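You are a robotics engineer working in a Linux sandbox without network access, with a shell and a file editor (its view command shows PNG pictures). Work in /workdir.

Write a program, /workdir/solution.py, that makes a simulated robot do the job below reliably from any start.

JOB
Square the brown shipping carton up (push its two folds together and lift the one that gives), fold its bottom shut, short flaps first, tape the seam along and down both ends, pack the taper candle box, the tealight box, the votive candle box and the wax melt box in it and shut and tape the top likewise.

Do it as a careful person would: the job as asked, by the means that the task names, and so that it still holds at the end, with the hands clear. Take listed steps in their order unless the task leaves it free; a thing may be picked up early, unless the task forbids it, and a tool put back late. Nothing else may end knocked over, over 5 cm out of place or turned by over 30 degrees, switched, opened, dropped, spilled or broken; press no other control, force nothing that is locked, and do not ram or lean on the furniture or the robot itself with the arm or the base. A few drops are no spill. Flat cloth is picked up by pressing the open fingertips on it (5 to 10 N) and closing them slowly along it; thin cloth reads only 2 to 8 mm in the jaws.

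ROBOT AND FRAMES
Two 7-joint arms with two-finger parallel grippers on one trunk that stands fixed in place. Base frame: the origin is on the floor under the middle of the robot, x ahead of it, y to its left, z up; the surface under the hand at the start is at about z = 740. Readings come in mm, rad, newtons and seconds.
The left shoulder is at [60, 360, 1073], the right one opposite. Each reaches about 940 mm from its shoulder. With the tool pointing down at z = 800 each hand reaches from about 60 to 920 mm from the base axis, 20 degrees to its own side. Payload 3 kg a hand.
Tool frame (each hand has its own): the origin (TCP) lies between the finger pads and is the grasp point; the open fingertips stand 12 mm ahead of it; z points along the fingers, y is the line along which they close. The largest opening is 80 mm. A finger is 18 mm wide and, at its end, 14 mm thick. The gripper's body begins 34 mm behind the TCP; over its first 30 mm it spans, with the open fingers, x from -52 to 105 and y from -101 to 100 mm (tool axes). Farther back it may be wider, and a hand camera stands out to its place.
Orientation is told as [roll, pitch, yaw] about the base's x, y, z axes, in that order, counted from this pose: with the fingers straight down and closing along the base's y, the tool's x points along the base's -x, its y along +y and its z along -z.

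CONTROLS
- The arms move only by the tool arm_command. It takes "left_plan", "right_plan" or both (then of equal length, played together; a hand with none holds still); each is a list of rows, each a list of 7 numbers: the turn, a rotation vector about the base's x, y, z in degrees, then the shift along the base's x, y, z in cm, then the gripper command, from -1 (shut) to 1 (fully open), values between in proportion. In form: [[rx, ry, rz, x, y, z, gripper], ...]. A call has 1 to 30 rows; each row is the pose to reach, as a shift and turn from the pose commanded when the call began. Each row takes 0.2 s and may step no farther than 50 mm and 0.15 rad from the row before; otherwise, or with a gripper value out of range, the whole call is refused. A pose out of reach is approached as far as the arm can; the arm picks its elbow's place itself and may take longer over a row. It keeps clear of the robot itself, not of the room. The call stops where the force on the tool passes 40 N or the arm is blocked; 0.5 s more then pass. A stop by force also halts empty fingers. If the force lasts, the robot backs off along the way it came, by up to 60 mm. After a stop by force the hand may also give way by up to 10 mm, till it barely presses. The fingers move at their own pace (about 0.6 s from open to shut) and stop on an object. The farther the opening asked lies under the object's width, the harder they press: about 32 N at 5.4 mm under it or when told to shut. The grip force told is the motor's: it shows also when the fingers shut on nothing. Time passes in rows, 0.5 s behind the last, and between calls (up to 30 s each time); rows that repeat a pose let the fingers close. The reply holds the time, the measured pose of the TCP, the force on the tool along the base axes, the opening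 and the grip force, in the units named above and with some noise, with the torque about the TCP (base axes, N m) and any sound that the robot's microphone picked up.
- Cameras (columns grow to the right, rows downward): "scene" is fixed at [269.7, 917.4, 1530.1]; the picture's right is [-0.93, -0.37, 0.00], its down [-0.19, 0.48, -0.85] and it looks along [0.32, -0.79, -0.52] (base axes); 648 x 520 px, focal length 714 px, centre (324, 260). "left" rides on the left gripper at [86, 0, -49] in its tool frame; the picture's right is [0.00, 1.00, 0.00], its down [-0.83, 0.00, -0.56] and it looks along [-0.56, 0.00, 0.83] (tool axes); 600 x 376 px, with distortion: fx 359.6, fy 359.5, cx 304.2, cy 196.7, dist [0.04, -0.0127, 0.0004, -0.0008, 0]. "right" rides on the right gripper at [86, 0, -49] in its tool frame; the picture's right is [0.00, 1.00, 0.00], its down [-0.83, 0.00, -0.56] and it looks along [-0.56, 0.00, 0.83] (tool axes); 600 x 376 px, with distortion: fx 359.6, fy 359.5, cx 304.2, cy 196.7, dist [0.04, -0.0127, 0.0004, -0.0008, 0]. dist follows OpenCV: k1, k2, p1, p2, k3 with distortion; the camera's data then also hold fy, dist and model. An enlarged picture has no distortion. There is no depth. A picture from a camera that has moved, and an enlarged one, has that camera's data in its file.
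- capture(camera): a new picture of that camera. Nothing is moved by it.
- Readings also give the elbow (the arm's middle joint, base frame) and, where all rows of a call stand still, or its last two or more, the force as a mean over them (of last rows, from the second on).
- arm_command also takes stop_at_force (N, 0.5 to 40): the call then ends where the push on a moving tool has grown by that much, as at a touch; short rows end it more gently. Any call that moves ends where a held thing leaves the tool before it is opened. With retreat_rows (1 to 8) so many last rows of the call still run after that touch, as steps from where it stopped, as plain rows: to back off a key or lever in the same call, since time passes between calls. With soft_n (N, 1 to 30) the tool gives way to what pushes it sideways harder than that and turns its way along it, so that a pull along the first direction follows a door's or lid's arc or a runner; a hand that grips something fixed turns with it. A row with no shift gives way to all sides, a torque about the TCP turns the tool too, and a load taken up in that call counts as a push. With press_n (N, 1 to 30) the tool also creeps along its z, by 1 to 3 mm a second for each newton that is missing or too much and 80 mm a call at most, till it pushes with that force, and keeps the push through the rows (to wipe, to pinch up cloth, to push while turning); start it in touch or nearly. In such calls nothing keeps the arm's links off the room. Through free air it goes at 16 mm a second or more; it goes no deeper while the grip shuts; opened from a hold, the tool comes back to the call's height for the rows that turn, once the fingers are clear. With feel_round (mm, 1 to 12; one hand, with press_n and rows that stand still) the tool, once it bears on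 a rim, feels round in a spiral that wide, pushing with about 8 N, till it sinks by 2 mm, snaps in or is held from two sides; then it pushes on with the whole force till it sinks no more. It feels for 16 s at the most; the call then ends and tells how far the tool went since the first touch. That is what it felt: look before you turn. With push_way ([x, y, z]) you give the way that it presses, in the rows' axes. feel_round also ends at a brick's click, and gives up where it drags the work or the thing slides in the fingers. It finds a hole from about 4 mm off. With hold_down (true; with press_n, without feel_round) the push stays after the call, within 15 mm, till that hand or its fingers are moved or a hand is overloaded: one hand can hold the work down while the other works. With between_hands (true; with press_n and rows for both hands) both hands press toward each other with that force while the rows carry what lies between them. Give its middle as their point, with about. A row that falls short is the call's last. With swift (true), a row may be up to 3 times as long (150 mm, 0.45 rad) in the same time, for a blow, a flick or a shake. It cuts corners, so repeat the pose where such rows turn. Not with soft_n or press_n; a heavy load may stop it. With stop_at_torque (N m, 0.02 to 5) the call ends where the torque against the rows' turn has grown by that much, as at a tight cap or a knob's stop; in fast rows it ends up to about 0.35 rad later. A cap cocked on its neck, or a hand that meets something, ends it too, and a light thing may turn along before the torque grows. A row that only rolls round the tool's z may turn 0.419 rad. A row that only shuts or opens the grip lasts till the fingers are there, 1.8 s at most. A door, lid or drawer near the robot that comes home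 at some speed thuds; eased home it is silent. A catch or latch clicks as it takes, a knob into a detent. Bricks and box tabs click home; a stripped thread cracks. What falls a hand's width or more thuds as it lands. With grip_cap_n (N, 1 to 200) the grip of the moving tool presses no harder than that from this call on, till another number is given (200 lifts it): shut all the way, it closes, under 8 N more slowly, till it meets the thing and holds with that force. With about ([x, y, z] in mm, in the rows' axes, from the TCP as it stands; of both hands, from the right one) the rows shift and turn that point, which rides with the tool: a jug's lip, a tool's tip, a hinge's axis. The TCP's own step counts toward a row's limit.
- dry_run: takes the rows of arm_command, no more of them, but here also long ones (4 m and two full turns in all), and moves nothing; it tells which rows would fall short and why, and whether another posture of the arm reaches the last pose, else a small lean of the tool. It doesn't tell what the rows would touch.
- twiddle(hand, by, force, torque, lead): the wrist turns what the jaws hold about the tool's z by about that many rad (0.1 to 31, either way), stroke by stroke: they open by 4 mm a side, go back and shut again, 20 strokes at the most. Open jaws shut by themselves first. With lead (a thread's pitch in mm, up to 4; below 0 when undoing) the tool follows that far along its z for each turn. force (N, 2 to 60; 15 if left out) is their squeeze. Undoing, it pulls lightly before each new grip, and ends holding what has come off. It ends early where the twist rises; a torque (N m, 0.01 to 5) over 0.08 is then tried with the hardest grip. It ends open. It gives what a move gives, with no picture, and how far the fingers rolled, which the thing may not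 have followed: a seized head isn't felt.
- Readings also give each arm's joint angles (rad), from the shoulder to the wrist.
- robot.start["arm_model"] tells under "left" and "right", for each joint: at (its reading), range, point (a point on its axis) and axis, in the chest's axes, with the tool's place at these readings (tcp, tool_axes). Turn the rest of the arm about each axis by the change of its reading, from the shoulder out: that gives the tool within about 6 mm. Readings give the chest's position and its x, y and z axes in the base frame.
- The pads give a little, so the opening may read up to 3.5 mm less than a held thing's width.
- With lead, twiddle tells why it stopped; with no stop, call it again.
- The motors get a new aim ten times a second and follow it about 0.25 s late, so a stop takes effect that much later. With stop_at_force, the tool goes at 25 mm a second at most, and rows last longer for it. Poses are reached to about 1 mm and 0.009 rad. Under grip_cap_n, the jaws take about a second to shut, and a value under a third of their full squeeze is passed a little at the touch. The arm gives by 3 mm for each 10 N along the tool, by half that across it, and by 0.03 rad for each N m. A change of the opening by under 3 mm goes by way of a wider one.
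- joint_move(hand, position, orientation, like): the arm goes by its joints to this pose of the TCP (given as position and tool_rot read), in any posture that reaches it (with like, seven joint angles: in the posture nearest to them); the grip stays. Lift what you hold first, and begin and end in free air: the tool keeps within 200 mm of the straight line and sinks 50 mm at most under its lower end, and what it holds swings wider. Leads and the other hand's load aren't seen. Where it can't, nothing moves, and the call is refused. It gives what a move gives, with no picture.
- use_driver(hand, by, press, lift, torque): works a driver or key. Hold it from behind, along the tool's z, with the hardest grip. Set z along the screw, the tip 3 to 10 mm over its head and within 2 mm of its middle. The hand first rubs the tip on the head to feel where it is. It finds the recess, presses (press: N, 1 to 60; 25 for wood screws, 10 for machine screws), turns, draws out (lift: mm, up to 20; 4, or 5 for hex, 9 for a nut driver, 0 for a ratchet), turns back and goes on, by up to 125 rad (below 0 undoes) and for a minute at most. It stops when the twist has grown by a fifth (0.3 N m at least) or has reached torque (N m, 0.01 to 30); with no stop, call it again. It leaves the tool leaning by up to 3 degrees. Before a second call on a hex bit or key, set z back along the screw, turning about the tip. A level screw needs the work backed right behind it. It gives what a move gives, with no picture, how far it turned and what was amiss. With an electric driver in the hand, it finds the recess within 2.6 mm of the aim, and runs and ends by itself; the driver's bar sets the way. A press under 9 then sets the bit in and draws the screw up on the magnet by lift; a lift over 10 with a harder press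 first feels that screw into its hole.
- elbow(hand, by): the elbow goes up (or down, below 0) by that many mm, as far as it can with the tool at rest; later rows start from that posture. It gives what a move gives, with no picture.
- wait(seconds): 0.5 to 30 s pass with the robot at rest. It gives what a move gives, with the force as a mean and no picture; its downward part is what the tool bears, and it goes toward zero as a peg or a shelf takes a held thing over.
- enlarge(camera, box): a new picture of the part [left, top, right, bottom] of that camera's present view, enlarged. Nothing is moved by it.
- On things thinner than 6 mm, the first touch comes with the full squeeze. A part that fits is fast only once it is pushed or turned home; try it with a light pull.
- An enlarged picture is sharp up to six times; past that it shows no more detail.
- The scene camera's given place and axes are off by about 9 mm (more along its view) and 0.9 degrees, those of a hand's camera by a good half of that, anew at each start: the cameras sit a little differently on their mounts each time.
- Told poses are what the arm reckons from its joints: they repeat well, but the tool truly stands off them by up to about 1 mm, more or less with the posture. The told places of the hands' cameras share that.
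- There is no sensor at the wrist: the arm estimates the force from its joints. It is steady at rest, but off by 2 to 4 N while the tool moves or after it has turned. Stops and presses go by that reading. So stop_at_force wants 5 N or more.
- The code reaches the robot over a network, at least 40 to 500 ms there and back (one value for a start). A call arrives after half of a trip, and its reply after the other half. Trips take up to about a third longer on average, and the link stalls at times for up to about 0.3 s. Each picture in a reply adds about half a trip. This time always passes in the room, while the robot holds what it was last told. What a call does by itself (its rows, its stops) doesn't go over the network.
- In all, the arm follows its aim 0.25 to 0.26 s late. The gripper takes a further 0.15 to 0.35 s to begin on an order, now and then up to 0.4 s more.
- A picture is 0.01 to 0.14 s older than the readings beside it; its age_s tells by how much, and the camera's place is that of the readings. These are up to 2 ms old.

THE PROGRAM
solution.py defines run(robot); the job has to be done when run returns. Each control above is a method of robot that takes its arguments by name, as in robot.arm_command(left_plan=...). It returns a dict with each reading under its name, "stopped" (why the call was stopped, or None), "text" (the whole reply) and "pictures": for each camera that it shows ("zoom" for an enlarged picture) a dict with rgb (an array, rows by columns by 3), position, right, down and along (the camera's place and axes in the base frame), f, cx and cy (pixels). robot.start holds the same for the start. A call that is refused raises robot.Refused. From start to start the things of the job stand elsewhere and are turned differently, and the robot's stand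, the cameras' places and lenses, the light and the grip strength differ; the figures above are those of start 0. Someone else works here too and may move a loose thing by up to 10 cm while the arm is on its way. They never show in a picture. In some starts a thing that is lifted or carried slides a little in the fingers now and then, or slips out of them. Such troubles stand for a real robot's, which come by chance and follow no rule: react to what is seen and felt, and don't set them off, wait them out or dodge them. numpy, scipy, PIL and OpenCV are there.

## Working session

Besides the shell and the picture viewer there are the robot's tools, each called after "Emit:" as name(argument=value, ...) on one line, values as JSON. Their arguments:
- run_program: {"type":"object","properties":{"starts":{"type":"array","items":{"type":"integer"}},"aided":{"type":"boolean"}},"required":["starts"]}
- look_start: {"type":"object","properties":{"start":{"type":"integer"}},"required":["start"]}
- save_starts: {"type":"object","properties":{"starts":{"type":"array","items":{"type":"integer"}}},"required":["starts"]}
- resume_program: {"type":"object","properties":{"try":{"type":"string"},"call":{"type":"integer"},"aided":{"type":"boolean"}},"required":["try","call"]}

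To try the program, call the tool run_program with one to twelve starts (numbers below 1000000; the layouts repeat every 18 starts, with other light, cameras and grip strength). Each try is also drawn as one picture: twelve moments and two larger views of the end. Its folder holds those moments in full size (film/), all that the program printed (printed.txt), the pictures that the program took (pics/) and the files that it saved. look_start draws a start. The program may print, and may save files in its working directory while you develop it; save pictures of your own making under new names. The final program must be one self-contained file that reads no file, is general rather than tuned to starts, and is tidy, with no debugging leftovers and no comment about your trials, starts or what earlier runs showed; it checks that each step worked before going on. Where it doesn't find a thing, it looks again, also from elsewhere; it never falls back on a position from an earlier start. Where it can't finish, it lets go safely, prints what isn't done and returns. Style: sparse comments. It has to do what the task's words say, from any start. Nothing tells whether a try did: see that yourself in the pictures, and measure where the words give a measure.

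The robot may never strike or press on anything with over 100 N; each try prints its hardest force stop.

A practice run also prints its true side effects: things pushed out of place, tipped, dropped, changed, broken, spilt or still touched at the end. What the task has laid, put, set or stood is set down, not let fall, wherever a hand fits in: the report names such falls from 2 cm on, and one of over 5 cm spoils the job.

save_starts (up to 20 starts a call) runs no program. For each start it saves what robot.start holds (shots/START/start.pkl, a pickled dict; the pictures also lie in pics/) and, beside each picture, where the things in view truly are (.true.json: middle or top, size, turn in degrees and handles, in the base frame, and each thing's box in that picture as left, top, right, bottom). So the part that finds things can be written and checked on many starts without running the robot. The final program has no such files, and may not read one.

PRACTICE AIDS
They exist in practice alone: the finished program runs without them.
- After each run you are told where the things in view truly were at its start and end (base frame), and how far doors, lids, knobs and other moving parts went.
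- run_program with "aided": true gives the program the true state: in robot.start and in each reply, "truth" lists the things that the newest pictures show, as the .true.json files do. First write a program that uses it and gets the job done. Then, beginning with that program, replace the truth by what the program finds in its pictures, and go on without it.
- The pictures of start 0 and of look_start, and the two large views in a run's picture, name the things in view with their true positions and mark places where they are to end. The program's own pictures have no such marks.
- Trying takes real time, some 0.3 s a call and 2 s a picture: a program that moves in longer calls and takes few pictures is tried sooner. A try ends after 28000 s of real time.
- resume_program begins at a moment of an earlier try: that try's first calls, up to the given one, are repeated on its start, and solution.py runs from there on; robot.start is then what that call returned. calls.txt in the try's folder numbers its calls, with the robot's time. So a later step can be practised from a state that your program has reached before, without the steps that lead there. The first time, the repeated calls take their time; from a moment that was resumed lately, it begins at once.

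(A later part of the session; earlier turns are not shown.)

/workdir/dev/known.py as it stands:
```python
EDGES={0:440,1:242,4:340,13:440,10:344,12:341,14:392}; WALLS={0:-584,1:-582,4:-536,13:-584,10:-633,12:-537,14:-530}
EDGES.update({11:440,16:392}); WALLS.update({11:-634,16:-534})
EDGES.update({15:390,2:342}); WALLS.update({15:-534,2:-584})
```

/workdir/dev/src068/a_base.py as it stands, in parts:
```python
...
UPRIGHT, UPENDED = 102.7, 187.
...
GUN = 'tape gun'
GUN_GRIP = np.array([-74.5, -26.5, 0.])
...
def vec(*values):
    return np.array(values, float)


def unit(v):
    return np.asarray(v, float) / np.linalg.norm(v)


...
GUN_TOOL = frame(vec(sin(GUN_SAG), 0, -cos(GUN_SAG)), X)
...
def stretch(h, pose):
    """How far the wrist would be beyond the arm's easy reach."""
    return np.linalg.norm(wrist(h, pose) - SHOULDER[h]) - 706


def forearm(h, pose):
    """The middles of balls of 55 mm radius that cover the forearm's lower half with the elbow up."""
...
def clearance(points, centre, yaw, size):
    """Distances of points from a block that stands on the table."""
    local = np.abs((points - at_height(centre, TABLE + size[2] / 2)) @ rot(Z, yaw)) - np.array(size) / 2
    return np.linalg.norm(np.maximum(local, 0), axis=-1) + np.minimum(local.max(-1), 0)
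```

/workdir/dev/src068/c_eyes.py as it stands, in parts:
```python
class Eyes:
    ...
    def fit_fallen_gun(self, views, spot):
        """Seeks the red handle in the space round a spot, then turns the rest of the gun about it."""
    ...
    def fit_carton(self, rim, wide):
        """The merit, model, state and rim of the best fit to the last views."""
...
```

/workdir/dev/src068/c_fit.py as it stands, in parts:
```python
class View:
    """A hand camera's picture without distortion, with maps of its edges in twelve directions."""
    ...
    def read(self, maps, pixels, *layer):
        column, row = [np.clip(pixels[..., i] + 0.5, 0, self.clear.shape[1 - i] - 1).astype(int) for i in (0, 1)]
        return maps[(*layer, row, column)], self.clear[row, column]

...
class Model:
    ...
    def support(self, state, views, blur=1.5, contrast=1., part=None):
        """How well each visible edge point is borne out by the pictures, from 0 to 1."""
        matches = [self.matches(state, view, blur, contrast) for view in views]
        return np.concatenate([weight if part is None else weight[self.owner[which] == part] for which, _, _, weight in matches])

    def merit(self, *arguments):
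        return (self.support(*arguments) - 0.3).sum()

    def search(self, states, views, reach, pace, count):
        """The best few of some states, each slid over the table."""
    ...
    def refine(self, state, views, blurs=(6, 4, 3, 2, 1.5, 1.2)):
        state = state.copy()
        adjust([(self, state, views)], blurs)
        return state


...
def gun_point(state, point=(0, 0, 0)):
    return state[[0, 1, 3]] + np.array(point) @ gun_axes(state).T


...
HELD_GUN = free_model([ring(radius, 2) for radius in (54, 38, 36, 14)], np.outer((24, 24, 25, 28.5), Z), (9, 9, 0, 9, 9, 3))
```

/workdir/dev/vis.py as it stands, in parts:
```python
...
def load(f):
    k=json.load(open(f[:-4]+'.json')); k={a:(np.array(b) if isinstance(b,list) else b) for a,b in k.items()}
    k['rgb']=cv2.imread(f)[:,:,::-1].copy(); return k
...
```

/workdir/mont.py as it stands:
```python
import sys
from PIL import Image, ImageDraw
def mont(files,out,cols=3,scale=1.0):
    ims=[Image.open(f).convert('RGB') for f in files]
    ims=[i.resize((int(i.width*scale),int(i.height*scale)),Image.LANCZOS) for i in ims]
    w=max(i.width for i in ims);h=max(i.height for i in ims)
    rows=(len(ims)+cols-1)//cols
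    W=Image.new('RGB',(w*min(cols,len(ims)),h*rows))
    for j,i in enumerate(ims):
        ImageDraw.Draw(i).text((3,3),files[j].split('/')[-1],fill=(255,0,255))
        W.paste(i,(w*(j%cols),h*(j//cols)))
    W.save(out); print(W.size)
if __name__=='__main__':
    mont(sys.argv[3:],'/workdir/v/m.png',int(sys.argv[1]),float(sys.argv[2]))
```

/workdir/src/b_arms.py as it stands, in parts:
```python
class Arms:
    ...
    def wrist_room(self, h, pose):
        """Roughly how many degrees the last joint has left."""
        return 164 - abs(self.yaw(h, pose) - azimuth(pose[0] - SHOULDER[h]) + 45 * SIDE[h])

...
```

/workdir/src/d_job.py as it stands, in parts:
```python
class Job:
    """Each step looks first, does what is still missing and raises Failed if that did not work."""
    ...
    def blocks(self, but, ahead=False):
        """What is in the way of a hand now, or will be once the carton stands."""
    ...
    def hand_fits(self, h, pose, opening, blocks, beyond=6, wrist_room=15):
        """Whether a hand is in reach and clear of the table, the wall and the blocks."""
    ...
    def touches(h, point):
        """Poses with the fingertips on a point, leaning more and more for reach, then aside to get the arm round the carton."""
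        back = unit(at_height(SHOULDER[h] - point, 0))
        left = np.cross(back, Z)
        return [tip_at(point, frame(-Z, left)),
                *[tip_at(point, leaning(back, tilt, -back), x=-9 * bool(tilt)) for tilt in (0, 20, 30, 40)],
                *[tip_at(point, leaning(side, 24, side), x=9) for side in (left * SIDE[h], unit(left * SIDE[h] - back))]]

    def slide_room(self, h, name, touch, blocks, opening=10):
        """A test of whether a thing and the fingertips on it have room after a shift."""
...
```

```bash
cd /workdir && cat dev/fake.py; ls dev; grep -h "fit_fallen_gun" runs/06[3-7]_start*/dbg.txt | cut -c1-90
```

```text
import sys,traceback; sys.path.insert(0,'/workdir/dev')
from layouts import things
exec(''.join(open(f'/workdir/src/{n}.py').read() for n in ('a_base','b_arms','c_fit','c_eyes','d_job')))
np.set_printoptions(precision=0,suppress=True,linewidth=200)
GUNS={0:(902,140,-79),14:(861,263,-72),2:(770,237,-80),3:(770,237,-80),16:(770,237,-80)}
exec(open('/workdir/dev/known.py').read())
class Rob:
    class Refused(Exception): pass
    def __init__(s):
        s.P={L:(vec(538,153,1020),DOWN),R:(vec(442,-348,1049),DOWN)}; s.w={L:80,R:80}; s.t=0; s.bad={}; s.start=s.rep(); s.n=0
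    def rep(s):
        d=dict(clock=s.t,stopped=None,text='')
        for h,(p,Q) in s.P.items():
            d.update({h+'_position':p,h+'_tool_rot':Rotation.from_matrix(Q@DOWN).as_euler('xyz'),h+'_force':vec(0,0,0),h+'_grip_width':s.w[h],h+'_gripper_force':0,h+'_joint angles':[0]*6+[-.785],h+'_elbow':SHOULDER[h]+Z*300})
        return d
    def arm_command(s,left_plan=None,right_plan=None,**k):
        where=[f'{f.name}' for f in traceback.extract_stack() if hasattr(Job,f.name)][-1:]
        for h,plan in((L,left_plan),(R,right_plan)):
            if not plan: continue
            p,Q=s.P[h]; n=len(plan)
            for r in plan:
                new=p+vec(*r[3:6])*10,Rotation.from_rotvec(r[:3],degrees=True).as_matrix()@Q
                assert np.linalg.norm(new[0]-s.P[h][0])<=50 and np.linalg.norm(turn_between(new[1],s.P[h][1]))<=.15
                s.P[h]=new
                for kind,v in(('far',stretch(h,new)),('wrist',-Arms.wrist_room(Arms,h,new) if new[1][2,2]<-.8 else -1),('wall',WALL+60-min(new[0][1],(new[0]-200*new[1][:,2])[1]))):
                    if v>0: key=(*where,h[0],kind); s.bad[key]=max(s.bad.get(key,0),round(v))
            s.w[h]=max(22,(r[6]+1)*40)
        s.t+=n*.2+.8; s.n+=1; return s.rep()
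    def wait(s,seconds): s.t+=seconds+.3; return s.rep()
Arms.press=lambda s,*a:3.; Arms.grip=lambda s,h,*a:s.jaws({h:0}); Arms.at_rest=lambda s:{h:-5*heading(J.eyes.carton[2]) for h in(L,R)}
Eyes.look=lambda s,*h,**k:(s.arms.wait(),[None]*len(h))[1]; Eyes.confirm=lambda *a,**k:None; Eyes.locate=lambda *a:True; Eyes.fit_carton=lambda e,*a:(200,e.carton_model,e.carton,e.rim); Model.merit=lambda *a:99
Eyes.held_gun=lambda s:np.zeros(6); Eyes.tape_cover=lambda *a:1.
Eyes.in_carton=lambda s,n:(s.places.pop(n),1)[1]
def after(n,f):
    old=getattr(Job,n); setattr(Job,n,lambda s,*a:(old(s,*a),f(s.eyes.carton,*a))[0])
def short(c,rim):
    if rim==UPENDED: c[2]-=7; c[:2]+=(-3,-3)
    c[[5,7]]=62
after('fold_short_flaps',short); after('fold_long_flap',lambda c,h,r:c.__setitem__(6 if h==L else 4,42)); after('tape',lambda c,r:c.__setitem__(slice(4,8),90))
_s=Job.draw
def _sa(s,h,n,t,w):
    print(n[:3],s.eyes.places[n],end=''); _s(s,h,n,t,w); p=s.eyes.places[n]; print('->',p[:2],round(np.degrees(np.arccos(-s.arms.aim[h][1][2,2]))),'LATE '*bool(s.eyes.rim),end=' ')
    if n==GUN: G[:3]=p
Job.draw=_sa
after('carry',lambda c,n,g,w:print('carry',n[:3],w[-1],end=' '))
import os; G=np.zeros(6); rng=np.random.default_rng(int(os.environ.get('DROP',0)))
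def fg(e): e.see_carton(); e.arms.park(R); e.look_at({L:(gun_point(G),0,25,380)}); e.places[GUN]=G[:3].copy(); return G.copy()
Eyes.fallen_gun=fg
for n in ('tip_gun','hang_gun'): after(n,lambda c,g,grip,p,n=n:(print(n,end=' '),G.__setitem__(slice(None),(*p,769,0,0))))
if 'DROP' in os.environ:
    _t=Job.tape
    def _ta(s,rim):
        s.gun_home=s.eyes.places[GUN]; e=s.eyes
        while True:
            z,*sl=GUN_RESTS[rng.integers(4)]; G[:]=*((s.gun_home[:2]+e.carton[:2]+heading(e.carton[2])[:2]*185)/2+rng.normal(size=2)*110),rng.uniform(-180,180),TABLE+z,*sl
            if all(clearance(FALLEN_GUN.points(G,slice(None)),*b).min()>0 for b in s.blocks(GUN)): break
        print('\n  drop',G,end=' '); e.places[GUN]=G[:3].copy()
        try: _t(s,rim)
        except Failed as x: print('FAILED',x,end=' '); e.places[GUN],s.gun_home=s.gun_home,None; _t(s,rim)
    Job.tape=_ta
import warnings; warnings.simplefilter('ignore')
for lay in map(int,sys.argv[1:]) if sys.argv[1:] else range(18):
    T=things(lay); t=T.get('red tape gun'); WALL=WALLS.get(lay,min(-535,min(T[n]['centre'][1] for n in BOXES)-62))
    def wo(e,v):
        c=T.get('C',dict(centre=(510,182),yaw=89)); e.carton=vec(*c['centre'][:2],c['yaw'],2,0,0,0,0); e.places={n:vec(*T[n]['centre'][:2],T[n]['yaw']) for n in BOXES}
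        e.places[GUN]=vec(*(t['centre']+rot(Z,t['yaw'])@vec(36.5,9.6,0))[:2],t['yaw']) if t else vec(*GUNS[lay])
        e.sizes[GUN]=GUN_BULK; e.edge=EDGES.get(lay,float(np.interp(c['centre'][0],(400,530,575,630),(240,340,400,440)))); e.arms.wall=WALL
    Eyes.work_out=wo; r=Rob(); J=Job(r); print(lay,end=': ')
    try:
        for what,step in J.plan(): step()
    except Failed as e: print('FAILED',what,e,end=' ')
    print('t',round(r.t),J.eyes.carton[:3],*['/'.join(k)+f' {v};' for k,v in r.bad.items()])
drop.py
e1.py
e2.py
e3.py
ed.py
f1.py
f2.py
f3.py
fake.py
g1.py
g2.py
gun.py
k3.py
kin.py
kin2.py
known.py
layouts.py
lib0.py
pk.py
s1.py
sq.py
src060
src061
src062
src063
src064
src065
src066
src067
src068
sw.py
sw2.py
t1.py
t2.py
t3.py
t4.py
tabs.py
tc.py
tf.py
tg.py
tg2.py
tg3.py
tp.py
tr.py
vis.py
vt.py
x1.py
255 fit_fallen_gun [ 800.1  247.3 -200.1  769.7    0.1    0.5] 0.82 [838.0, 245.0, 769.0] 
262 fit_fallen_gun [800.3 247.3 160.1 769.1  -0.3   0.3] 0.83 [838.0, 245.0, 769.0] 160.0 
319 fit_fallen_gun [647.9 271.8 159.9 769.1  -0.4   0.1] 0.79 [685.0, 269.0, 769.0] 160.0 
326 fit_fallen_gun [647.9 271.7 160.  769.   -0.3   0.2] 0.80 [685.0, 269.0, 769.0] 160.0 
383 fit_fallen_gun [ 528.3  449.  -100.   769.     0.3    0.3] 0.80
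390 fit_fallen_gun [ 528.4  449.2 -100.   769.     0.3    0.2] 0.83 [525.0, 487.0, 769.0] 
787 fit_fallen_gun [ 794.7  248.5 -172.1  769.4    0.     0.5] 0.83 [829.0, 264.0, 769.0] 
794 fit_fallen_gun [ 794.7  248.5 -172.1  769.1   -0.3    0.4] 0.83 [829.0, 264.0, 769.0] 
849 fit_fallen_gun [ 669.8  297.5 -172.2  769.3    0.1    0.3] 0.80 [704.0, 313.0, 769.0] 
856 fit_fallen_gun [ 669.7  297.6 -172.3  769.1   -0.2    0.1] 0.82 [704.0, 313.0, 769.0] 
912 fit_fallen_gun [ 527.9  451.  -100.   769.4    0.2    0.4] 0.82 [525.0, 490.0, 769.0] 
919 fit_fallen_gun [ 528.   451.3 -100.   769.2    0.2    0.3] 0.84 [525.0, 490.0, 769.0] 
348 fit_fallen_gun [ 685.  -458.9  -61.5  711.9   57.4  134.7] 0.41
395 fit_fallen_gun [ 879.7  171.3 -123.3  766.3   -3.7  177.9] 0.56
402 fit_fallen_gun [ 691.5 -476.3  -65.6  699.5   52.5  135.8] 0.42 [908.0, 197.0, 767.0] 
448 fit_fallen_gun [ 879.7  171.1 -123.1  766.2   -3.7  178.1] 0.56
455 fit_fallen_gun [ 879.4  170.6 -122.9  767.5   -3.2  178. ] 0.56 [908.0, 197.0, 767.0] 
517 fit_fallen_gun [ 843.4  176.3 -127.2  768.5   -2.3  180.1] 0.48 [871.0, 202.0, 767.0] 
524 fit_fallen_gun [ 842.2  175.7 -122.6  768.3   -3.3  178.5] 0.55 [871.0, 202.0, 767.0] 
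583 fit_fallen_gun [ 679.9 -459.8  -63.5  706.9   57.8  141.7] 0.46 [759.0, 297.0, 767.0] 
261 fit_fallen_gun [ 861.8   65.3 -141.7  824.6  -20.1  142.8] 0.47
268 fit_fallen_gun [ 875.5   82.1 -139.5  769.    -3.3  178.5] 0.60 [909.0, 98.0, 767.0] -
317 fit_fallen_gun [1059.7  146.2   36.1  723.3   14.5 -142.8] 0.43
324 fit_fallen_gun [ 875.4   82.1 -139.5  769.1   -3.4  178.6] 0.58 [909.0, 98.0, 767.0] -
378 fit_fallen_gun [1069.9   28.6  -31.4  666.2   46.6 -181. ] 0.43
258 fit_fallen_gun [825.1 263.9 149.3 768.8  -0.2   0.4] 0.85 [862.0, 253.0, 769.0] 149.0 
265 fit_fallen_gun [825.  263.7 149.4 769.2  -0.2   0.4] 0.86 [862.0, 253.0, 769.0] 149.0 
324 fit_fallen_gun [647.4 263.4 149.3 769.2  -0.5   0.2] 0.81 [685.0, 252.0, 769.0] 149.0 
331 fit_fallen_gun [647.5 263.2 149.3 769.3  -0.3   0.3] 0.82 [685.0, 252.0, 769.0] 149.0 
389 fit_fallen_gun [ 527.8  454.4 -100.   769.9   -0.1    0.2] 0.82 [526.0, 492.0, 769.0] 
396 fit_fallen_gun [528.  454.4 -99.9 770.2  -0.    0.2] 0.83 [526.0, 492.0, 769.0] -100.0
852 fit_fallen_gun [798.8 269.4 -33.3 768.9  -3.4 175.5] 0.61 [779.0, 293.0, 767.0] -33.0 
859 fit_fallen_gun [803.7 265.7 -33.2 768.8  -3.4 178.1] 0.70 [779.0, 293.0, 767.0] -33.0 
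915 fit_fallen_gun [ 526.8  452.4 -100.   770.1    0.4    0.2] 0.83 [525.0, 490.0, 769.0] 
922 fit_fallen_gun [526.9 452.4 -99.9 770.2   0.4   0.2] 0.85 [525.0, 490.0, 769.0] -100.0
236 fit_fallen_gun [746.1 189.6 -85.7 768.3  -0.5  -0.6] 0.81 [735.0, 227.0, 769.0] -86.0 
243 fit_fallen_gun [746.2 189.6 -85.6 768.3  -0.5  -0.4] 0.82 [735.0, 227.0, 769.0] -86.0 
230 fit_fallen_gun [826.2 -65.7  55.3 770.    0.4   0.2] 0.80
255 fit_fallen_gun [ 674.2  341.  -120.5  769.3   -0.1    0.1] 0.83 [684.0, 377.0, 769.0] 
239 fit_fallen_gun [761.2 192.2 -74.8 769.5   0.2  -0.1] 0.84 [743.0, 224.0, 769.0] -75.0 
246 fit_fallen_gun [761.3 192.2 -74.8 769.5   0.2   0.1] 0.84 [743.0, 224.0, 769.0] -75.0 
305 fit_fallen_gun [530.3 453.2 -99.3 769.9  -0.    0.3] 0.80 [527.0, 490.0, 769.0] -99.0 
312 fit_fallen_gun [530.3 453.2 -99.2 769.9  -0.    0.3] 0.82 [527.0, 490.0, 769.0] -99.0 
707 fit_fallen_gun [763.7  19.3 148.9 769.   -3.3 178.5] 0.62 [790.0, -9.0, 767.0] 149.0 1
714 fit_fallen_gun [763.5  19.1 148.8 768.9  -3.4 178.4] 0.61 [790.0, -9.0, 767.0] 149.0 1
772 fit_fallen_gun [641.9 189.4 148.5 768.3  -3.1 178.3] 0.59 [668.0, 162.0, 767.0] 148.0 
779 fit_fallen_gun [641.9 189.4 148.4 768.3  -3.2 178.3] 0.59 [668.0, 162.0, 767.0] 148.0 
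841 fit_fallen_gun [532.  445.7 -95.5 775.6   1.9  -5.7] 0.42 [527.0, 496.0, 769.0] -100.0
848 fit_fallen_gun [530.3 458.4 -99.3 769.9   0.2   0.4] 0.85 [527.0, 496.0, 769.0] -100.0
257 fit_fallen_gun [ 827.6  253.3 -137.6  769.4   -3.5    0.1] 0.42 [852.0, 283.0, 767.0] 
264 fit_fallen_gun [ 827.   254.9 -120.3  767.9   -3.1  177.9] 0.60 [852.0, 283.0, 767.0] 
322 fit_fallen_gun [ 739.7  255.7 -137.4  769.2   -3.5   -0.5] 0.39 [764.0, 284.0, 767.0] 
329 fit_fallen_gun [ 739.7  256.4 -139.2  769.3   -2.4   -1.3] 0.38 [764.0, 284.0, 767.0] 
408 fit_fallen_gun [ 739.3  256.2 -120.9  768.2   -3.6  178.9] 0.55 [764.0, 284.0, 767.0] 
415 fit_fallen_gun [ 739.3  256.  -139.3  769.    -3.8   -0.9] 0.40 [764.0, 284.0, 767.0] 
259 fit_fallen_gun [ 703.9  368.6 -134.3  769.4   -3.2  177.9] 0.61 [737.0, 388.0, 767.0] 
266 fit_fallen_gun [ 703.9  368.5 -134.3  769.3   -3.2  178.1] 0.61 [737.0, 388.0, 767.0] 
324 fit_fallen_gun [529.2 458.3 -99.9 770.8   0.2   0.2] 0.81 [527.0, 495.0, 769.0] -100.0
331 fit_fallen_gun [ 529.2  458.2 -100.   770.7    0.1    0.2] 0.84 [527.0, 495.0, 769.0] 
412 fit_fallen_gun [ 581.5  378.2 -124.4  770.1    0.3    0.1] 0.78 [595.0, 413.0, 769.0] 
419 fit_fallen_gun [ 581.5  377.9 -124.5  770.2    0.2   -0. ] 0.80 [595.0, 413.0, 769.0] 
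810 fit_fallen_gun [694.  300.6 -44.9 770.4  -3.1   0.4] 0.46 [665.0, 323.0, 767.0] -25.0 
817 fit_fallen_gun [693.7 300.6 -43.3 770.6  -2.7   0.3] 0.45 [665.0, 323.0, 767.0] -25.0 
863 fit_fallen_gun [696.3 303.8 -40.8 773.9  -2.9   7.6] 0.42 [665.0, 323.0, 767.0] -25.0 
870 fit_fallen_gun [704.5 323.1 -21.6 766.5   6.5 111.5] 0.47 [665.0, 323.0, 767.0] -25.0 
920 fit_fallen_gun [706.8 330.3 -27.7 769.3 -14.2 -61.4] 0.48 [665.0, 323.0, 767.0] -25.0 
927 fit_fallen_gun [693.7 299.4 -25.  769.4  -3.1 178.4] 0.64 [665.0, 323.0, 767.0] -25.0 
984 fit_fallen_gun [ 529.3  455.8 -100.1  770.4    0.2    0.3] 0.82 [527.0, 493.0, 769.0] 
991 fit_fallen_gun [ 529.3  455.9 -100.1  770.3    0.2    0.3] 0.85 [527.0, 493.0, 769.0] 
242 fit_fallen_gun [825.2  -3.5 109.4 769.8  -0.9   1.3] 0.74
249 fit_fallen_gun [825.4  -3.8 107.7 769.6   0.1   1. ] 0.78 [846.0, -35.0, 769.0] 108.0 
298 fit_fallen_gun [825.3  -3.8 107.8 769.9   0.2   1.2] 0.78
305 fit_fallen_gun [825.3  -3.6 107.7 769.7   0.1   1. ] 0.79 [846.0, -35.0, 769.0] 108.0 
352 fit_fallen_gun [825.4  -3.3 111.1 769.7  -1.5   1. ] 0.69
359 fit_fallen_gun [825.3  -3.8 107.7 769.8   0.1   1. ] 0.79 [846.0, -35.0, 769.0] 108.0 
349 fit_fallen_gun [704.  189.2 -88.9 768.8  -0.2   0.2] 0.85
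433 fit_fallen_gun [602.4 197.2 -93.1 798.2  -6.4  90.2] 0.76
466 fit_fallen_gun [523.8 458.1 -91.2 768.9   0.    0.5] 0.84
610 fit_fallen_gun [835.1  62.6 -88.9 768.9  -0.7   0.4] 0.84
648 fit_fallen_gun [559.8 455.  -99.6 769.7   0.1   0.2] 0.83
598 fit_fallen_gun [773.  187.4 -80.9 770.   -0.2   0.4] 0.85
634 fit_fallen_gun [530.2 453.8 -99.9 769.8  -0.1   0.5] 0.86
218 fit_fallen_gun [ 745.1  236.  -123.8  769.5   -0.3    0.2] 0.84
```

View /workdir/runs/068_start140/film.png

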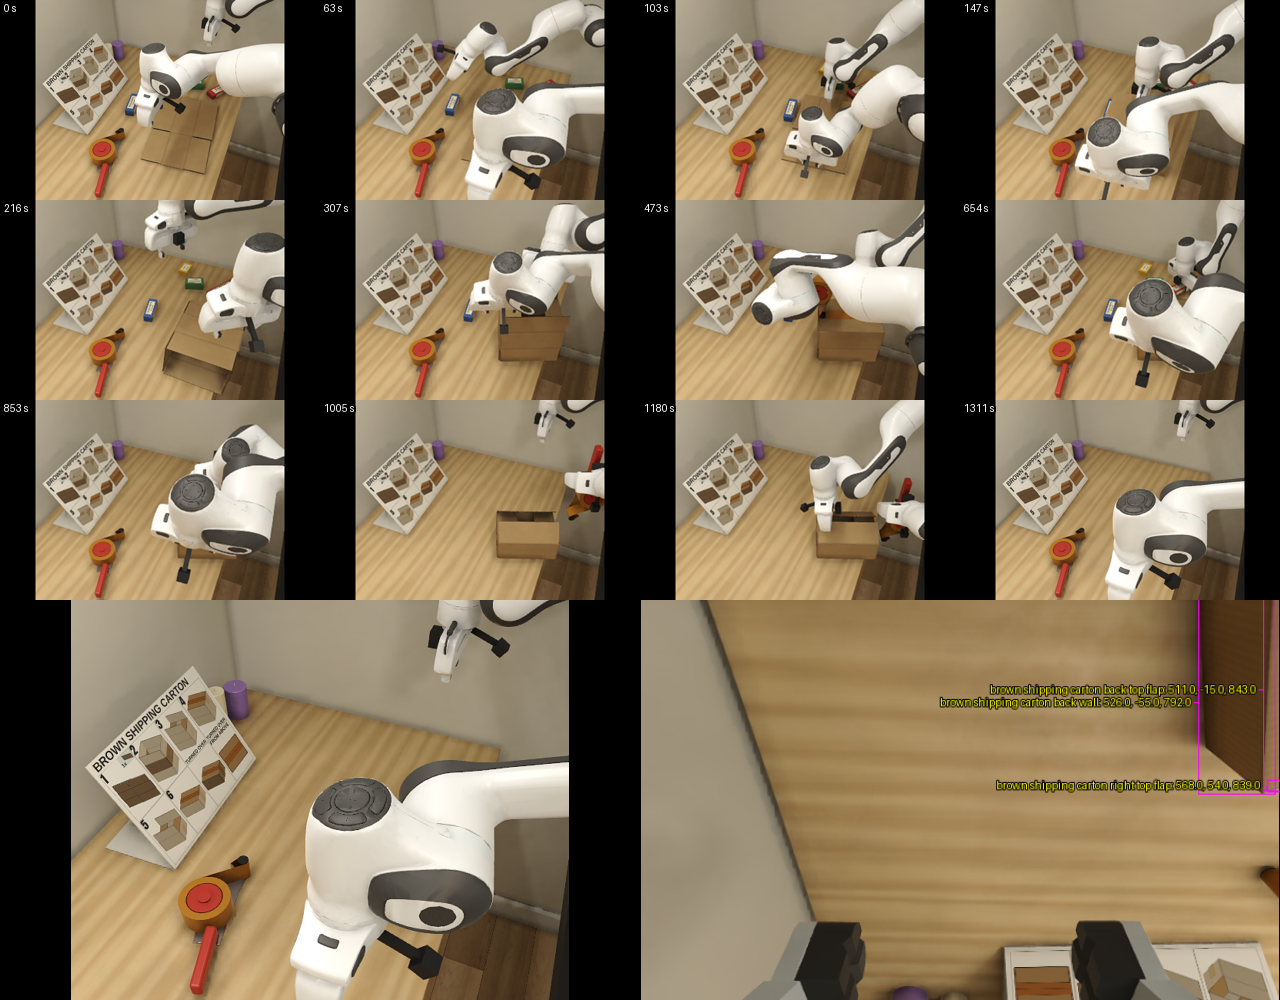

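```bash
cd /workdir && cat > dev/load.py <<'E'
import sys,json,glob,pickle,re
from PIL import Image
exec(''.join(open(f'/workdir/src/{n}.py').read() for n in ('a_base','b_arms','c_fit','c_eyes','d_job')))
np.set_printoptions(precision=1,suppress=True,linewidth=200)
def pic(f):
    d=json.load(open(f[:-4]+'.json')); d['rgb']=np.array(Image.open(f).convert('RGB')); return d
E
cat runs/068_start144/pics/297_left.json; echo; ls runs/068_start140/pics | grep png | tail -42 | tr '\n' ' '; cat dev/drop.py
```

```text
{"position": [753.1, 279.8, 1096.1], "right": [0.9056, 0.424, 0.0001], "down": [0.3453, -0.7376, 0.5803], "along": [0.2462, -0.5255, -0.8144], "f": 359.6, "cx": 304.2, "cy": 196.7, "fy": 359.5, "dist": [0.04, -0.0127, 0.0004, -0.0008, 0], "model": "radial", "age_s": 0.038}
490_left.png 498_right.png 504_left.png 505_right.png 511_left.png 512_right.png 522_left.png 523_right.png 528_left.png 529_right.png 541_left.png 542_right.png 546_left.png 547_right.png 555_left.png 556_right.png 565_left.png 569_left.png 573_left.png 576_left.png 581_left.png 591_right.png 596_left.png 601_left.png 611_left.png 626_left.png 639_left.png 640_right.png 649_left.png 652_left.png 656_left.png 659_left.png 663_left.png 673_right.png 679_left.png 684_left.png 693_left.png 708_left.png 723_left.png 724_right.png 734_left.png 737_left.png _drop = {}; _todo = {}
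@_hook(Arms, '__init__')
def _(old, self, robot):
    old(self, robot)
    r = np.random.default_rng(int(robot.start['pictures']['scene']['rgb'].sum()))
    def some(*ranges): return int(r.integers(*ranges[r.integers(len(ranges))]))
    _todo.update({st: some((10, 42), (18, 42), (25, 58), (258, 285)) for st in (4, 11)})
    for st in (7, 8, 9, 10):
        if r.random() < 0.35: _todo[st] = some((12, 20), (14, 24), (18, 34))
    dbg('drops', _todo)
@_hook(Arms, 'grip')
def _(old, self, h, *a):
    old(self, h, *a); _drop[h] = _todo.pop(_stage[0], None)
@_hook(Arms, 'play')
def _(old, self, rows, **o):
    for h in rows:
        if _drop.get(h) is not None and self.opening[h] == 0 and self.width(h) > 15:
            n = len(rows[h])
            if _drop[h] < n:
                k = _drop.pop(h)
                if k: old(self, {a: r[:k] for a, r in rows.items()}, **o)
                old(self, {h: [self.aim[h]] * 5}, grip_cap_n=1)
                w = self.width(h); dbg('DROP at', self.aim[h][0], w)
                self.opening[h] = w + (40 if h == L else 10); old(self, {h: [self.aim[h]] * 8}, grip_cap_n=200)
                self.opening[h] = 0; old(self, {h: [self.aim[h]] * 4})
                self.last['stopped'] = 'dev drop'; return False
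            _drop[h] -= n
    return old(self, rows, **o)
```

```bash
cd /workdir/runs/068_start140/pics && python3 /workdir/mont.py 4 0.62 $PWD/{573_left,596_left,601_left,611_left,591_right,639_left,640_right,679_left,723_left,724_right,734_left,737_left}.png; ls -la v/m.png /workdir/v/m.png 2>&1; cd /workdir; cat > /tmp/h.py <<'E'
exec(open('/workdir/dev/load.py').read())
for n in (573,576,581,596,601,611,626,656,659,663,679,684,693,708):
    v=View(pic(f'/workdir/runs/068_start140/pics/{n}_left.png'),np.zeros(6),22,3)
    v.place=GUN_TOOL@vec(86,0,-49)+GUN_GRIP; v.axes=GUN_TOOL@np.column_stack([vec(0,1,0),unit((-.83,0,-.56)),unit((-.56,0,.83))])
    guesses = [vec(0, 0, 0, z, -0.77 * z, 0) for z in range(-24, 19, 3)]
    states = [HELD_GUN.refine(state, [v], (5, 4, 3, 3, 2, 2, 1.5, 1.5, 1, 1)) for state in HELD_GUN.search(guesses, [v], 24, 2, 4)]
    st=max(states,key=lambda s:HELD_GUN.merit(s,[v]))
    print(n,st,HELD_GUN.support(st,[v]).mean().round(2))
E
python3 /tmp/h.py; sed -n 520,560p runs/068_start140/calls.txt | tr '\n' ';'
```

```text
(1488, 699)
ls: cannot access 'v/m.png': No such file or directory
-rw-r--r-- 1 agent agent 1476680 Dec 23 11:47 /workdir/v/m.png
573 [ 1.9 -0.9  0.  10.8 -0.  -0.4] 0.97
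576 [ 1.9 -0.9  0.  10.7 -0.  -0.5] 0.97
581 [ 2.  -1.   0.  10.7 -0.  -0.6] 0.98
596 [ 2.  -1.   0.  10.6 -0.  -0.7] 0.98
601 [ 4.8 -0.9  0.  11.3  0.3 -1.1] 0.98
611 [ 4.6 -0.1  0.  14.9 -2.7 -0.8] 0.98
626 [ 5.8 -1.4  0.  16.9 -5.6  3.1] 0.84
656 [ 2.  -1.3  0.  10.   0.4 -1.1] 0.97
659 [ 2.1 -1.1  0.  10.3  0.4 -0.6] 0.98
663 [ 2.1 -1.1  0.  10.   0.4 -1.1] 0.98
679 [ 2.2 -1.   0.  10.4  0.1 -0.7] 0.98
684 [ 5.1 -0.8  0.  11.5 -0.1 -0.7] 0.98
693 [ 4.9 -0.6  0.  11.2  0.3 -0.7] 0.96
708 [ 6.1 -0.9  0.  13.1 -1.5  4.3] 0.86
520 987.7 s arm_command;521 988.7 s wait;522 988.8 s capture;523 990.6 s arm_command;524 991.7 s wait;525 991.8 s capture;526 998.7 s arm_command;527 1005.1 s arm_command;528 1006.2 s wait;529 1006.3 s capture;530 1008.2 s arm_command;531 1009.6 s arm_command;532 1011.0 s arm_command;533 1012.4 s arm_command;534 1013.8 s arm_command;535 1015.2 s arm_command;536 1016.6 s arm_command;537 1018.0 s arm_command;538 1019.0 s wait;539 1019.1 s capture;540 1020.8 s arm_command;541 1024.6 s arm_command;542 1029.6 s arm_command;543 1030.7 s wait;544 1030.8 s capture;545 1037.5 s arm_command;546 1038.9 s arm_command;547 1041.9 s arm_command;548 1043.0 s wait;549 1043.1 s capture;550 1046.4 s arm_command;551 1049.0 s arm_command;552 1055.6 s arm_command;553 1062.2 s arm_command;554 1064.4 s arm_command;555 1066.0 s arm_command;556 1067.8 s arm_command;557 1068.8 s wait;558 1068.9 s capture;559 1072.3 s arm_command;560 1077.9 s arm_command;
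```

View /workdir/v/m.png

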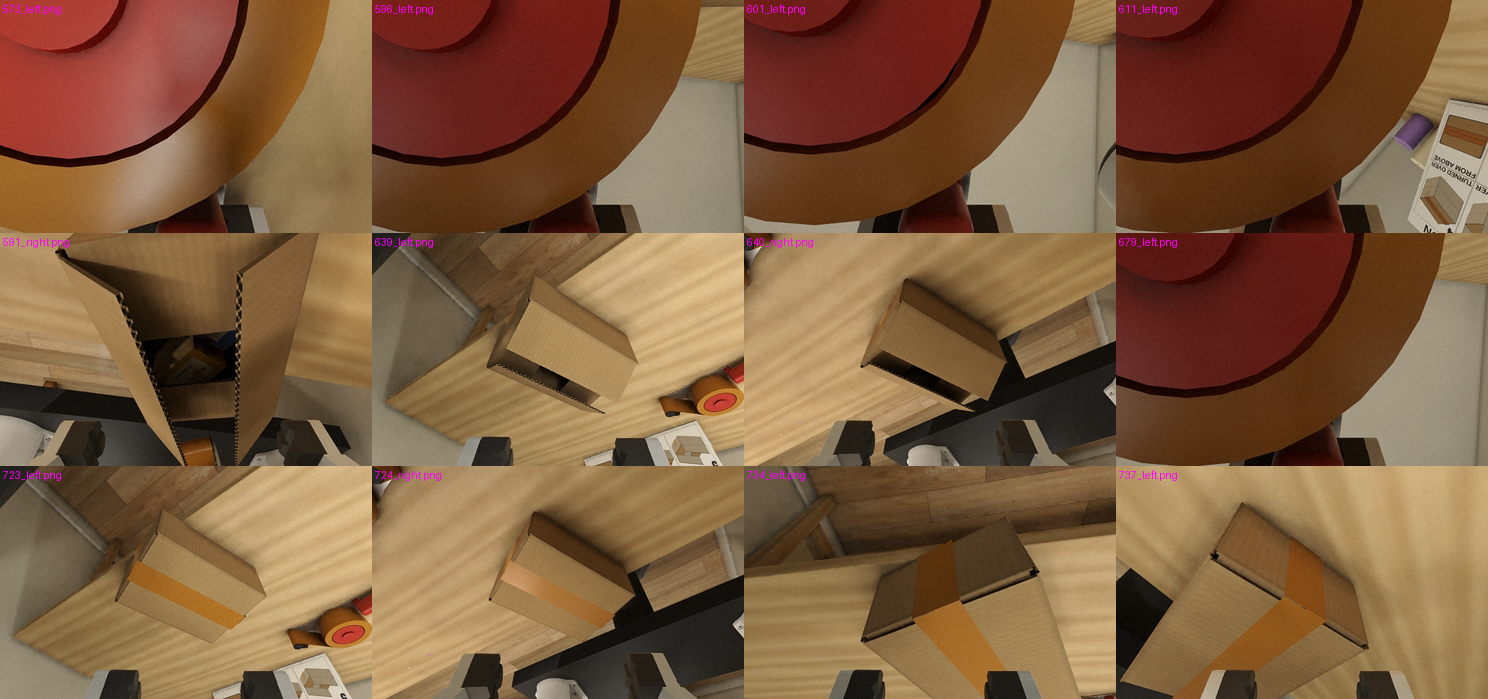

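```bash
cd /workdir && ./mk fails=1
```

```text
(no output)
```

Emit:
run_program(starts=[140,144], aided=true)

```text
start 140: the program ran to its end; ended at 1146 s after 601 calls; force stops 0; side effects: none; picture: runs/069_start140/film.png
truly, at the start (base frame, mm): brown shipping carton middle [592.0, 82.0, 742.0], turned -82.0 degrees; taper candle box middle [506.0, -334.0, 753.0], turned -123.0 degrees; brown shipping carton inside top [548.0, 76.0, 828.0], turned -82.0 degrees; tealight box middle [885.0, -47.0, 757.0], turned -78.0 degrees; votive candle box middle [652.0, -313.0, 761.0], turned 19.0 degrees; wax melt box middle [739.0, -420.0, 754.0], turned -95.0 degrees; brown shipping carton left top flap middle [676.0, 128.0, 749.0], turned to 0.0 degrees (shut 90.0, open 0.0); brown shipping carton left wall middle [587.0, 116.0, 749.0], turned to 2.0 degrees (shut 90.0, open 0.0); brown shipping carton front top flap middle [685.0, 94.0, 742.0], turned to 0.0 degrees (shut 90.0, open 0.0); brown shipping carton left bottom flap middle [498.0, 104.0, 749.0], turned to 0.0 degrees (shut 90.0, open 0.0); brown shipping carton front bottom flap middle [499.0, 69.0, 742.0], turned to 0.0 degrees (shut 90.0, open 0.0); red tape gun middle [841.0, 295.0, 769.0], turned -72.0 degrees; brown shipping carton back top flap middle [708.0, -74.0, 752.0], turned to 0.0 degrees (shut 90.0, open 0.0); brown shipping carton back wall middle [615.0, -87.0, 752.0], turned to 178.0 degrees (shut 90.0, open 0.0); brown shipping carton right bottom flap middle [530.0, -134.0, 745.0], turned to -0.0 degrees (shut 90.0, open 0.0); brown shipping carton right wall middle [619.0, -122.0, 745.0], turned to 2.0 degrees (shut 90.0, open 0.0)
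truly, at the end (base frame, mm): brown shipping carton middle [461.0, 110.0, 792.0], turned 20.0 degrees; brown shipping carton back top flap middle [508.0, -12.0, 843.0], turned to 90.3 degrees (shut 90.0, open 0.0); brown shipping carton back wall middle [523.0, -52.0, 792.0], turned to 90.6 degrees (shut 90.0, open 0.0); brown shipping carton right top flap middle [566.0, 56.0, 839.0], turned to 90.0 degrees (shut 90.0, open 0.0); brown shipping carton front top flap middle [476.0, 70.0, 843.0], turned to 90.1 degrees (shut 90.0, open 0.0)
truly, parts that move: brown shipping carton left top flap turns from 90 (shut) to 0 (open) degrees: 0 at the start, 0 to 103.8 on the way, 90 at the end; brown shipping carton left wall turns from 90 (shut) to 0 (open) degrees: 2 at the start, 2 to 132.6 on the way, 89.4 at the end; brown shipping carton front top flap turns from 90 (shut) to 0 (open) degrees: 0 at the start, -0.4 to 90.3 on the way, 90.1 at the end; brown shipping carton left bottom flap turns from 90 (shut) to 0 (open) degrees: 0 at the start, 0 to 120.6 on the way, 89.7 at the end; brown shipping carton front bottom flap turns from 90 (shut) to 0 (open) degrees: 0 at the start, -1.5 to 90.2 on the way, 90 at the end; brown shipping carton back top flap turns from 90 (shut) to 0 (open) degrees: 0 at the start, -2.5 to 90.3 on the way, 90.3 at the end; brown shipping carton back wall turns from 90 (shut) to 0 (open) degrees: 178 at the start, 47.4 to 178 on the way, 90.6 at the end; brown shipping carton right bottom flap turns from 90 (shut) to 0 (open) degrees: -0 at the start, -0 to 120.4 on the way, 89.7 at the end

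start 144: the program ran to its end; ended at 463 s after 215 calls; force stops 0; side effects: none; picture: runs/069_start144/film.png
truly, at the start (base frame, mm): brown shipping carton middle [544.0, 7.0, 742.0], turned -84.0 degrees; taper candle box middle [551.0, -375.0, 753.0], turned -147.0 degrees; brown shipping carton inside top [499.0, 2.0, 828.0], turned -84.0 degrees; tealight box middle [852.0, -373.0, 757.0], turned -140.0 degrees; votive candle box middle [796.0, -227.0, 761.0], turned 64.0 degrees; wax melt box middle [710.0, -389.0, 754.0], turned -67.0 degrees; brown shipping carton left top flap middle [630.0, 51.0, 749.0], turned to 0.0 degrees (shut 90.0, open 0.0); brown shipping carton front top flap middle [637.0, 16.0, 742.0], turned to 0.0 degrees (shut 90.0, open 0.0); brown shipping carton left wall middle [540.0, 42.0, 749.0], turned to 2.0 degrees (shut 90.0, open 0.0); brown shipping carton right bottom flap middle [474.0, -206.0, 745.0], turned to -0.0 degrees (shut 90.0, open 0.0); brown shipping carton back bottom flap middle [467.0, -171.0, 752.0], turned to 0.0 degrees (shut 90.0, open 0.0); brown shipping carton right wall middle [564.0, -197.0, 745.0], turned to 2.0 degrees (shut 90.0, open 0.0); red tape gun middle [887.0, 175.0, 769.0], turned -79.0 degrees; brown shipping carton back wall middle [560.0, -162.0, 752.0], turned to 178.0 degrees (shut 90.0, open 0.0); brown shipping carton left bottom flap middle [451.0, 33.0, 749.0], turned to 0.0 degrees (shut 90.0, open 0.0); brown shipping carton front bottom flap middle [450.0, -2.0, 742.0], turned to 0.0 degrees (shut 90.0, open 0.0)
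truly, at the end (base frame, mm): brown shipping carton middle [494.0, 133.0, 876.0], turned -159.0 degrees; taper candle box middle [551.0, -375.0, 753.0], turned -147.0 degrees; tealight box middle [852.0, -373.0, 757.0], turned -140.0 degrees; votive candle box middle [796.0, -227.0, 761.0], turned 63.0 degrees; wax melt box middle [710.0, -389.0, 754.0], turned -67.0 degrees; brown shipping carton left wall middle [638.0, 95.0, 876.0], turned to 89.5 degrees (shut 90.0, open 0.0); brown shipping carton left bottom flap middle [598.0, 80.0, 926.0], turned to 86.6 degrees (shut 90.0, open 0.0); brown shipping carton left top flap middle [638.0, 95.0, 787.0], turned to 0.2 degrees (shut 90.0, open 0.0); brown shipping carton front bottom flap middle [503.0, 108.0, 962.0], turned to 37.0 degrees (shut 90.0, open 0.0); brown shipping carton back bottom flap middle [544.0, -2.0, 958.0], turned to 43.8 degrees (shut 90.0, open 0.0); brown shipping carton back wall middle [555.0, -30.0, 876.0], turned to 90.5 degrees (shut 90.0, open 0.0); brown shipping carton right bottom flap middle [451.0, 23.0, 925.0], turned to 87.2 degrees (shut 90.0, open 0.0); red tape gun middle [906.0, -119.0, 767.0], turned -172.0 degrees; brown shipping carton front top flap middle [494.0, 132.0, 783.0], turned to 0.8 degrees (shut 90.0, open 0.0); brown shipping carton back top flap middle [554.0, -29.0, 783.0], turned to 1.2 degrees (shut 90.0, open 0.0); carton leaflet middle [1166.0, -38.0, 873.0], turned -89.0 degrees
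truly, parts that move: brown shipping carton left top flap turns from 90 (shut) to 0 (open) degrees: 0 at the start, 0 to 0.2 on the way, 0.2 at the end; brown shipping carton front top flap turns from 90 (shut) to 0 (open) degrees: 0 at the start, -0.6 to 1 on the way, 0.8 at the end; brown shipping carton left wall turns from 90 (shut) to 0 (open) degrees: 2 at the start, 2 to 135 on the way, 89.5 at the end; brown shipping carton right bottom flap turns from 90 (shut) to 0 (open) degrees: -0 at the start, -0 to 121.4 on the way, 87.2 at the end; brown shipping carton back bottom flap turns from 90 (shut) to 0 (open) degrees: 0 at the start, -2.9 to 48.2 on the way, 43.8 at the end; brown shipping carton right wall turns from 90 (shut) to 0 (open) degrees: 2 at the start, 2 to 89.8 on the way, 89.5 at the end; brown shipping carton back wall turns from 90 (shut) to 0 (open) degrees: 178 at the start, 45 to 178 on the way, 90.5 at the end; brown shipping carton left bottom flap turns from 90 (shut) to 0 (open) degrees: 0 at the start, 0 to 120.4 on the way, 86.6 at the end
Folding and taping the bottom: stopped in row 27 (left hand): the held thing left the tool; the commanded pose is now the measured one.
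halted at call 215
```

```bash
cd /workdir && tail -22 runs/069_start144/dbg.txt | cut -c1-170; sed -n '/folding and taping the top/,$p' runs/069_start140/dbg.txt | cut -c1-150; head -2 runs/069_start140/dbg.txt; cat > dev/mc.py <<'E'
exec(open('/workdir/dev/load.py').read())
class Rob:
    start={h+k:v for h in (L,R) for k,v in (('_position',[500,0,1100]),('_tool_rot',[0,0,0]),('_gripper_force',0),('_grip_width',80))}
def job(f):
    st=pickle.load(open(f,'rb'))['eyes']; J=Job(Rob()); vars(J.eyes).update(st); J.arms.wall=st['wall']; J.gun_home=J.eyes.places[GUN]; return J
def tape_states(pattern):
    for d in sorted(glob.glob('/workdir/runs/'+pattern)):
        for m in re.finditer(r'^(\d+) == tape t',open(d+'/dbg.txt').read(),re.M): yield f'{d}/state_{m[1]}.pkl'
E
cat > /tmp/i.py <<'E'
exec(open('/workdir/dev/mc.py').read())
J=job(next(tape_states('069_start144'))); e=J.eyes; print(e.carton)
d='/workdir/runs/068_start144/pics/'
vs=[View(pic(d+f),e.mounts[L if 'left' in f else R],80) for f in ('283_left.png','284_right.png','293_left.png','297_left.png')]
e.views=vs[:2]; e.carton=e.fit_carton(UPENDED,False)[2]; print(e.carton)
g=e.fit_fallen_gun(vs,vec(800,170,769)); print(g); e.places[GUN]=g[:3]
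b=J.blocks(GUN)
for t in J.touches(L,gun_point(g)+Z*29):
    free=J.slide_room(L,GUN,t,b)
    print(round(stretch(L,t)),round(J.arms.wrist_room(L,t)),J.hand_fits(L,t,10,b),free(0*X),round(clearance(forearm(L,t),*b[-1]).min()-55))
print(b[-1])
E
python3 /tmp/i.py
```

```text
116 C None [541.   5.  25.  91.   0.   0.   0.   0.] 0.38 -19
116 C 187.0 [519.  49.  27.  87.   1.   0.   0.   0.] 0.79 215
116 == folding and taping the bottom t 244
116 == fold_short_flaps t 244
130 C 187.0 [519.  49.  24.  88.  -1.  65.  -2.  67.] 0.82 260
130 == fold_long_flap t 280
149 C 187.0 [529.  45.  21.  88.  -1.  89.  42.  85.] 0.80 226
149 == fold_long_flap t 332
161 C 187.0 [524.  51.  21.  90.  44.  86.  35.  87.] 0.80 223
161 == tape t 359
169 found tape gun [902.8 140.9 -78.7] [-0.6 -0.1] 0.3
174 grip 21.9 41.9
176 held_gun [-1.1 -0.8  0.  -1.6  0.6 -0.7]
179 held_gun [-1.1 -0.6  0.  -1.7  0.6 -0.7]
180 !! heard: thud stopped in row 27 (left hand): the held thing left the tool; the commanded pose is now the measured one
180 FAILED Failed('stopped in row 27 (left hand): the held thing left the tool; the commanded pose is now the measured one') ['shut:1173', 'tape:1346']
186 == folding and taping the bottom t 410
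194 C 187.0 [524.  51.  21.  90.  45.  86.  35.  89.] 0.80 207
194 == tape t 420
207 fit_fallen_gun [ 868.8 -115.6  180.4  769.3   -4.   180.2] 0.61
215 fit_fallen_gun [ 867.7 -114.8  187.8  769.    -3.2  178.2] 0.71 [906.0, -119.0, 767.0] -172.0 176
215 FAILED OutOfReach('the tape gun is out of reach') ['shut:1173', 'tape:1326', 'fetch_gun:1400', 'slide_gun:1469']
447 == folding and taping the top t 843
454 C 102.7 [487.  27.  20.  91.  -1.  -0.   0.   0.] 0.78 167
454 == fold_short_flaps t 854
471 C 102.7 [487.  27.  20.  91.  -1.  59.   0.  57.] 0.82 204
471 == fold_long_flap t 886
491 C 102.7 [491.  28.  20.  91.  -1.  86.  42.  86.] 0.80 182
491 == fold_long_flap t 938
503 C 102.7 [491.  28.  20.  91.  44.  86.  41.  86.] 0.78 161
503 == tape t 961
512 found tape gun [862.  264.3 -71.9] [ 0.6 -1. ] 0.1
518 grip 22.0 35.7
520 held_gun [ 0.9  0.2  0.   0.6 -1.8  4.5]
523 held_gun [-0.1  0.1  0.  -1.2  0.6 -0.9]
527 held_gun [ 0.3 -0.   0.  -1.1  0.7 -0.8]
542 held_gun [ 0.3  0.1  0.  -0.6  0.6 -0.7]
543 !! heard: rip, rip, rip
547 held_gun [ 3.3  0.3  0.   0.6  0.2 -0.7]
548 !! heard: rip, rip
550 !! heard: rip, rip, rip, rip
551 !! heard: rip, rip, rip, rip, rip
552 !! heard: rip
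556 held_gun [ 2.5  0.9  0.   0.4  0.5 -0.5]
558 !! heard: rip, rip, rip
559 !! heard: snap
570 held_gun [ 3.6  0.5  0.   0.4 -0.1 -0.7]
583 C 102.7 [492.  28.  20.  90.  73.  82.  83.  83.] 0.64 101
583 == taped t 1118
595 taped True
595 == putting the tape gun back t 1137
595 == taking the hands away t 1137
0 == finding the things t 0
17 survey 390 -534 [-1.3  0.9 11.7 -0.1  0.  -0.2] [-1.1  3.8 -4.7 -0.1  0.   0.2] [ 506. -336. -123.] [884. -48. -78.] [ 651. -313. -161.] [ 738. -420.  -94.] [862. 262. -72.]
[524.4  50.9  21.   89.7  44.2  86.3  34.8  87.3]
[530.   54.2  22.9  89.6  44.6  87.3  34.9  88.9]
[ 850.5   72.4 -133.8  768.4   -0.5    0.2]
49 119 False False -29
49 29 False False -29
-7 29 False False -45
-31 29 False False -60
-47 29 False False -63
54 119 False False -11
112 74 False False 30
(array([530. ,  54.2,  22.9,  89.6,  44.6,  87.3,  34.9,  88.9]), np.float64(22.86851933644735), (255, 185, np.float64(261.5682462393907)))
```

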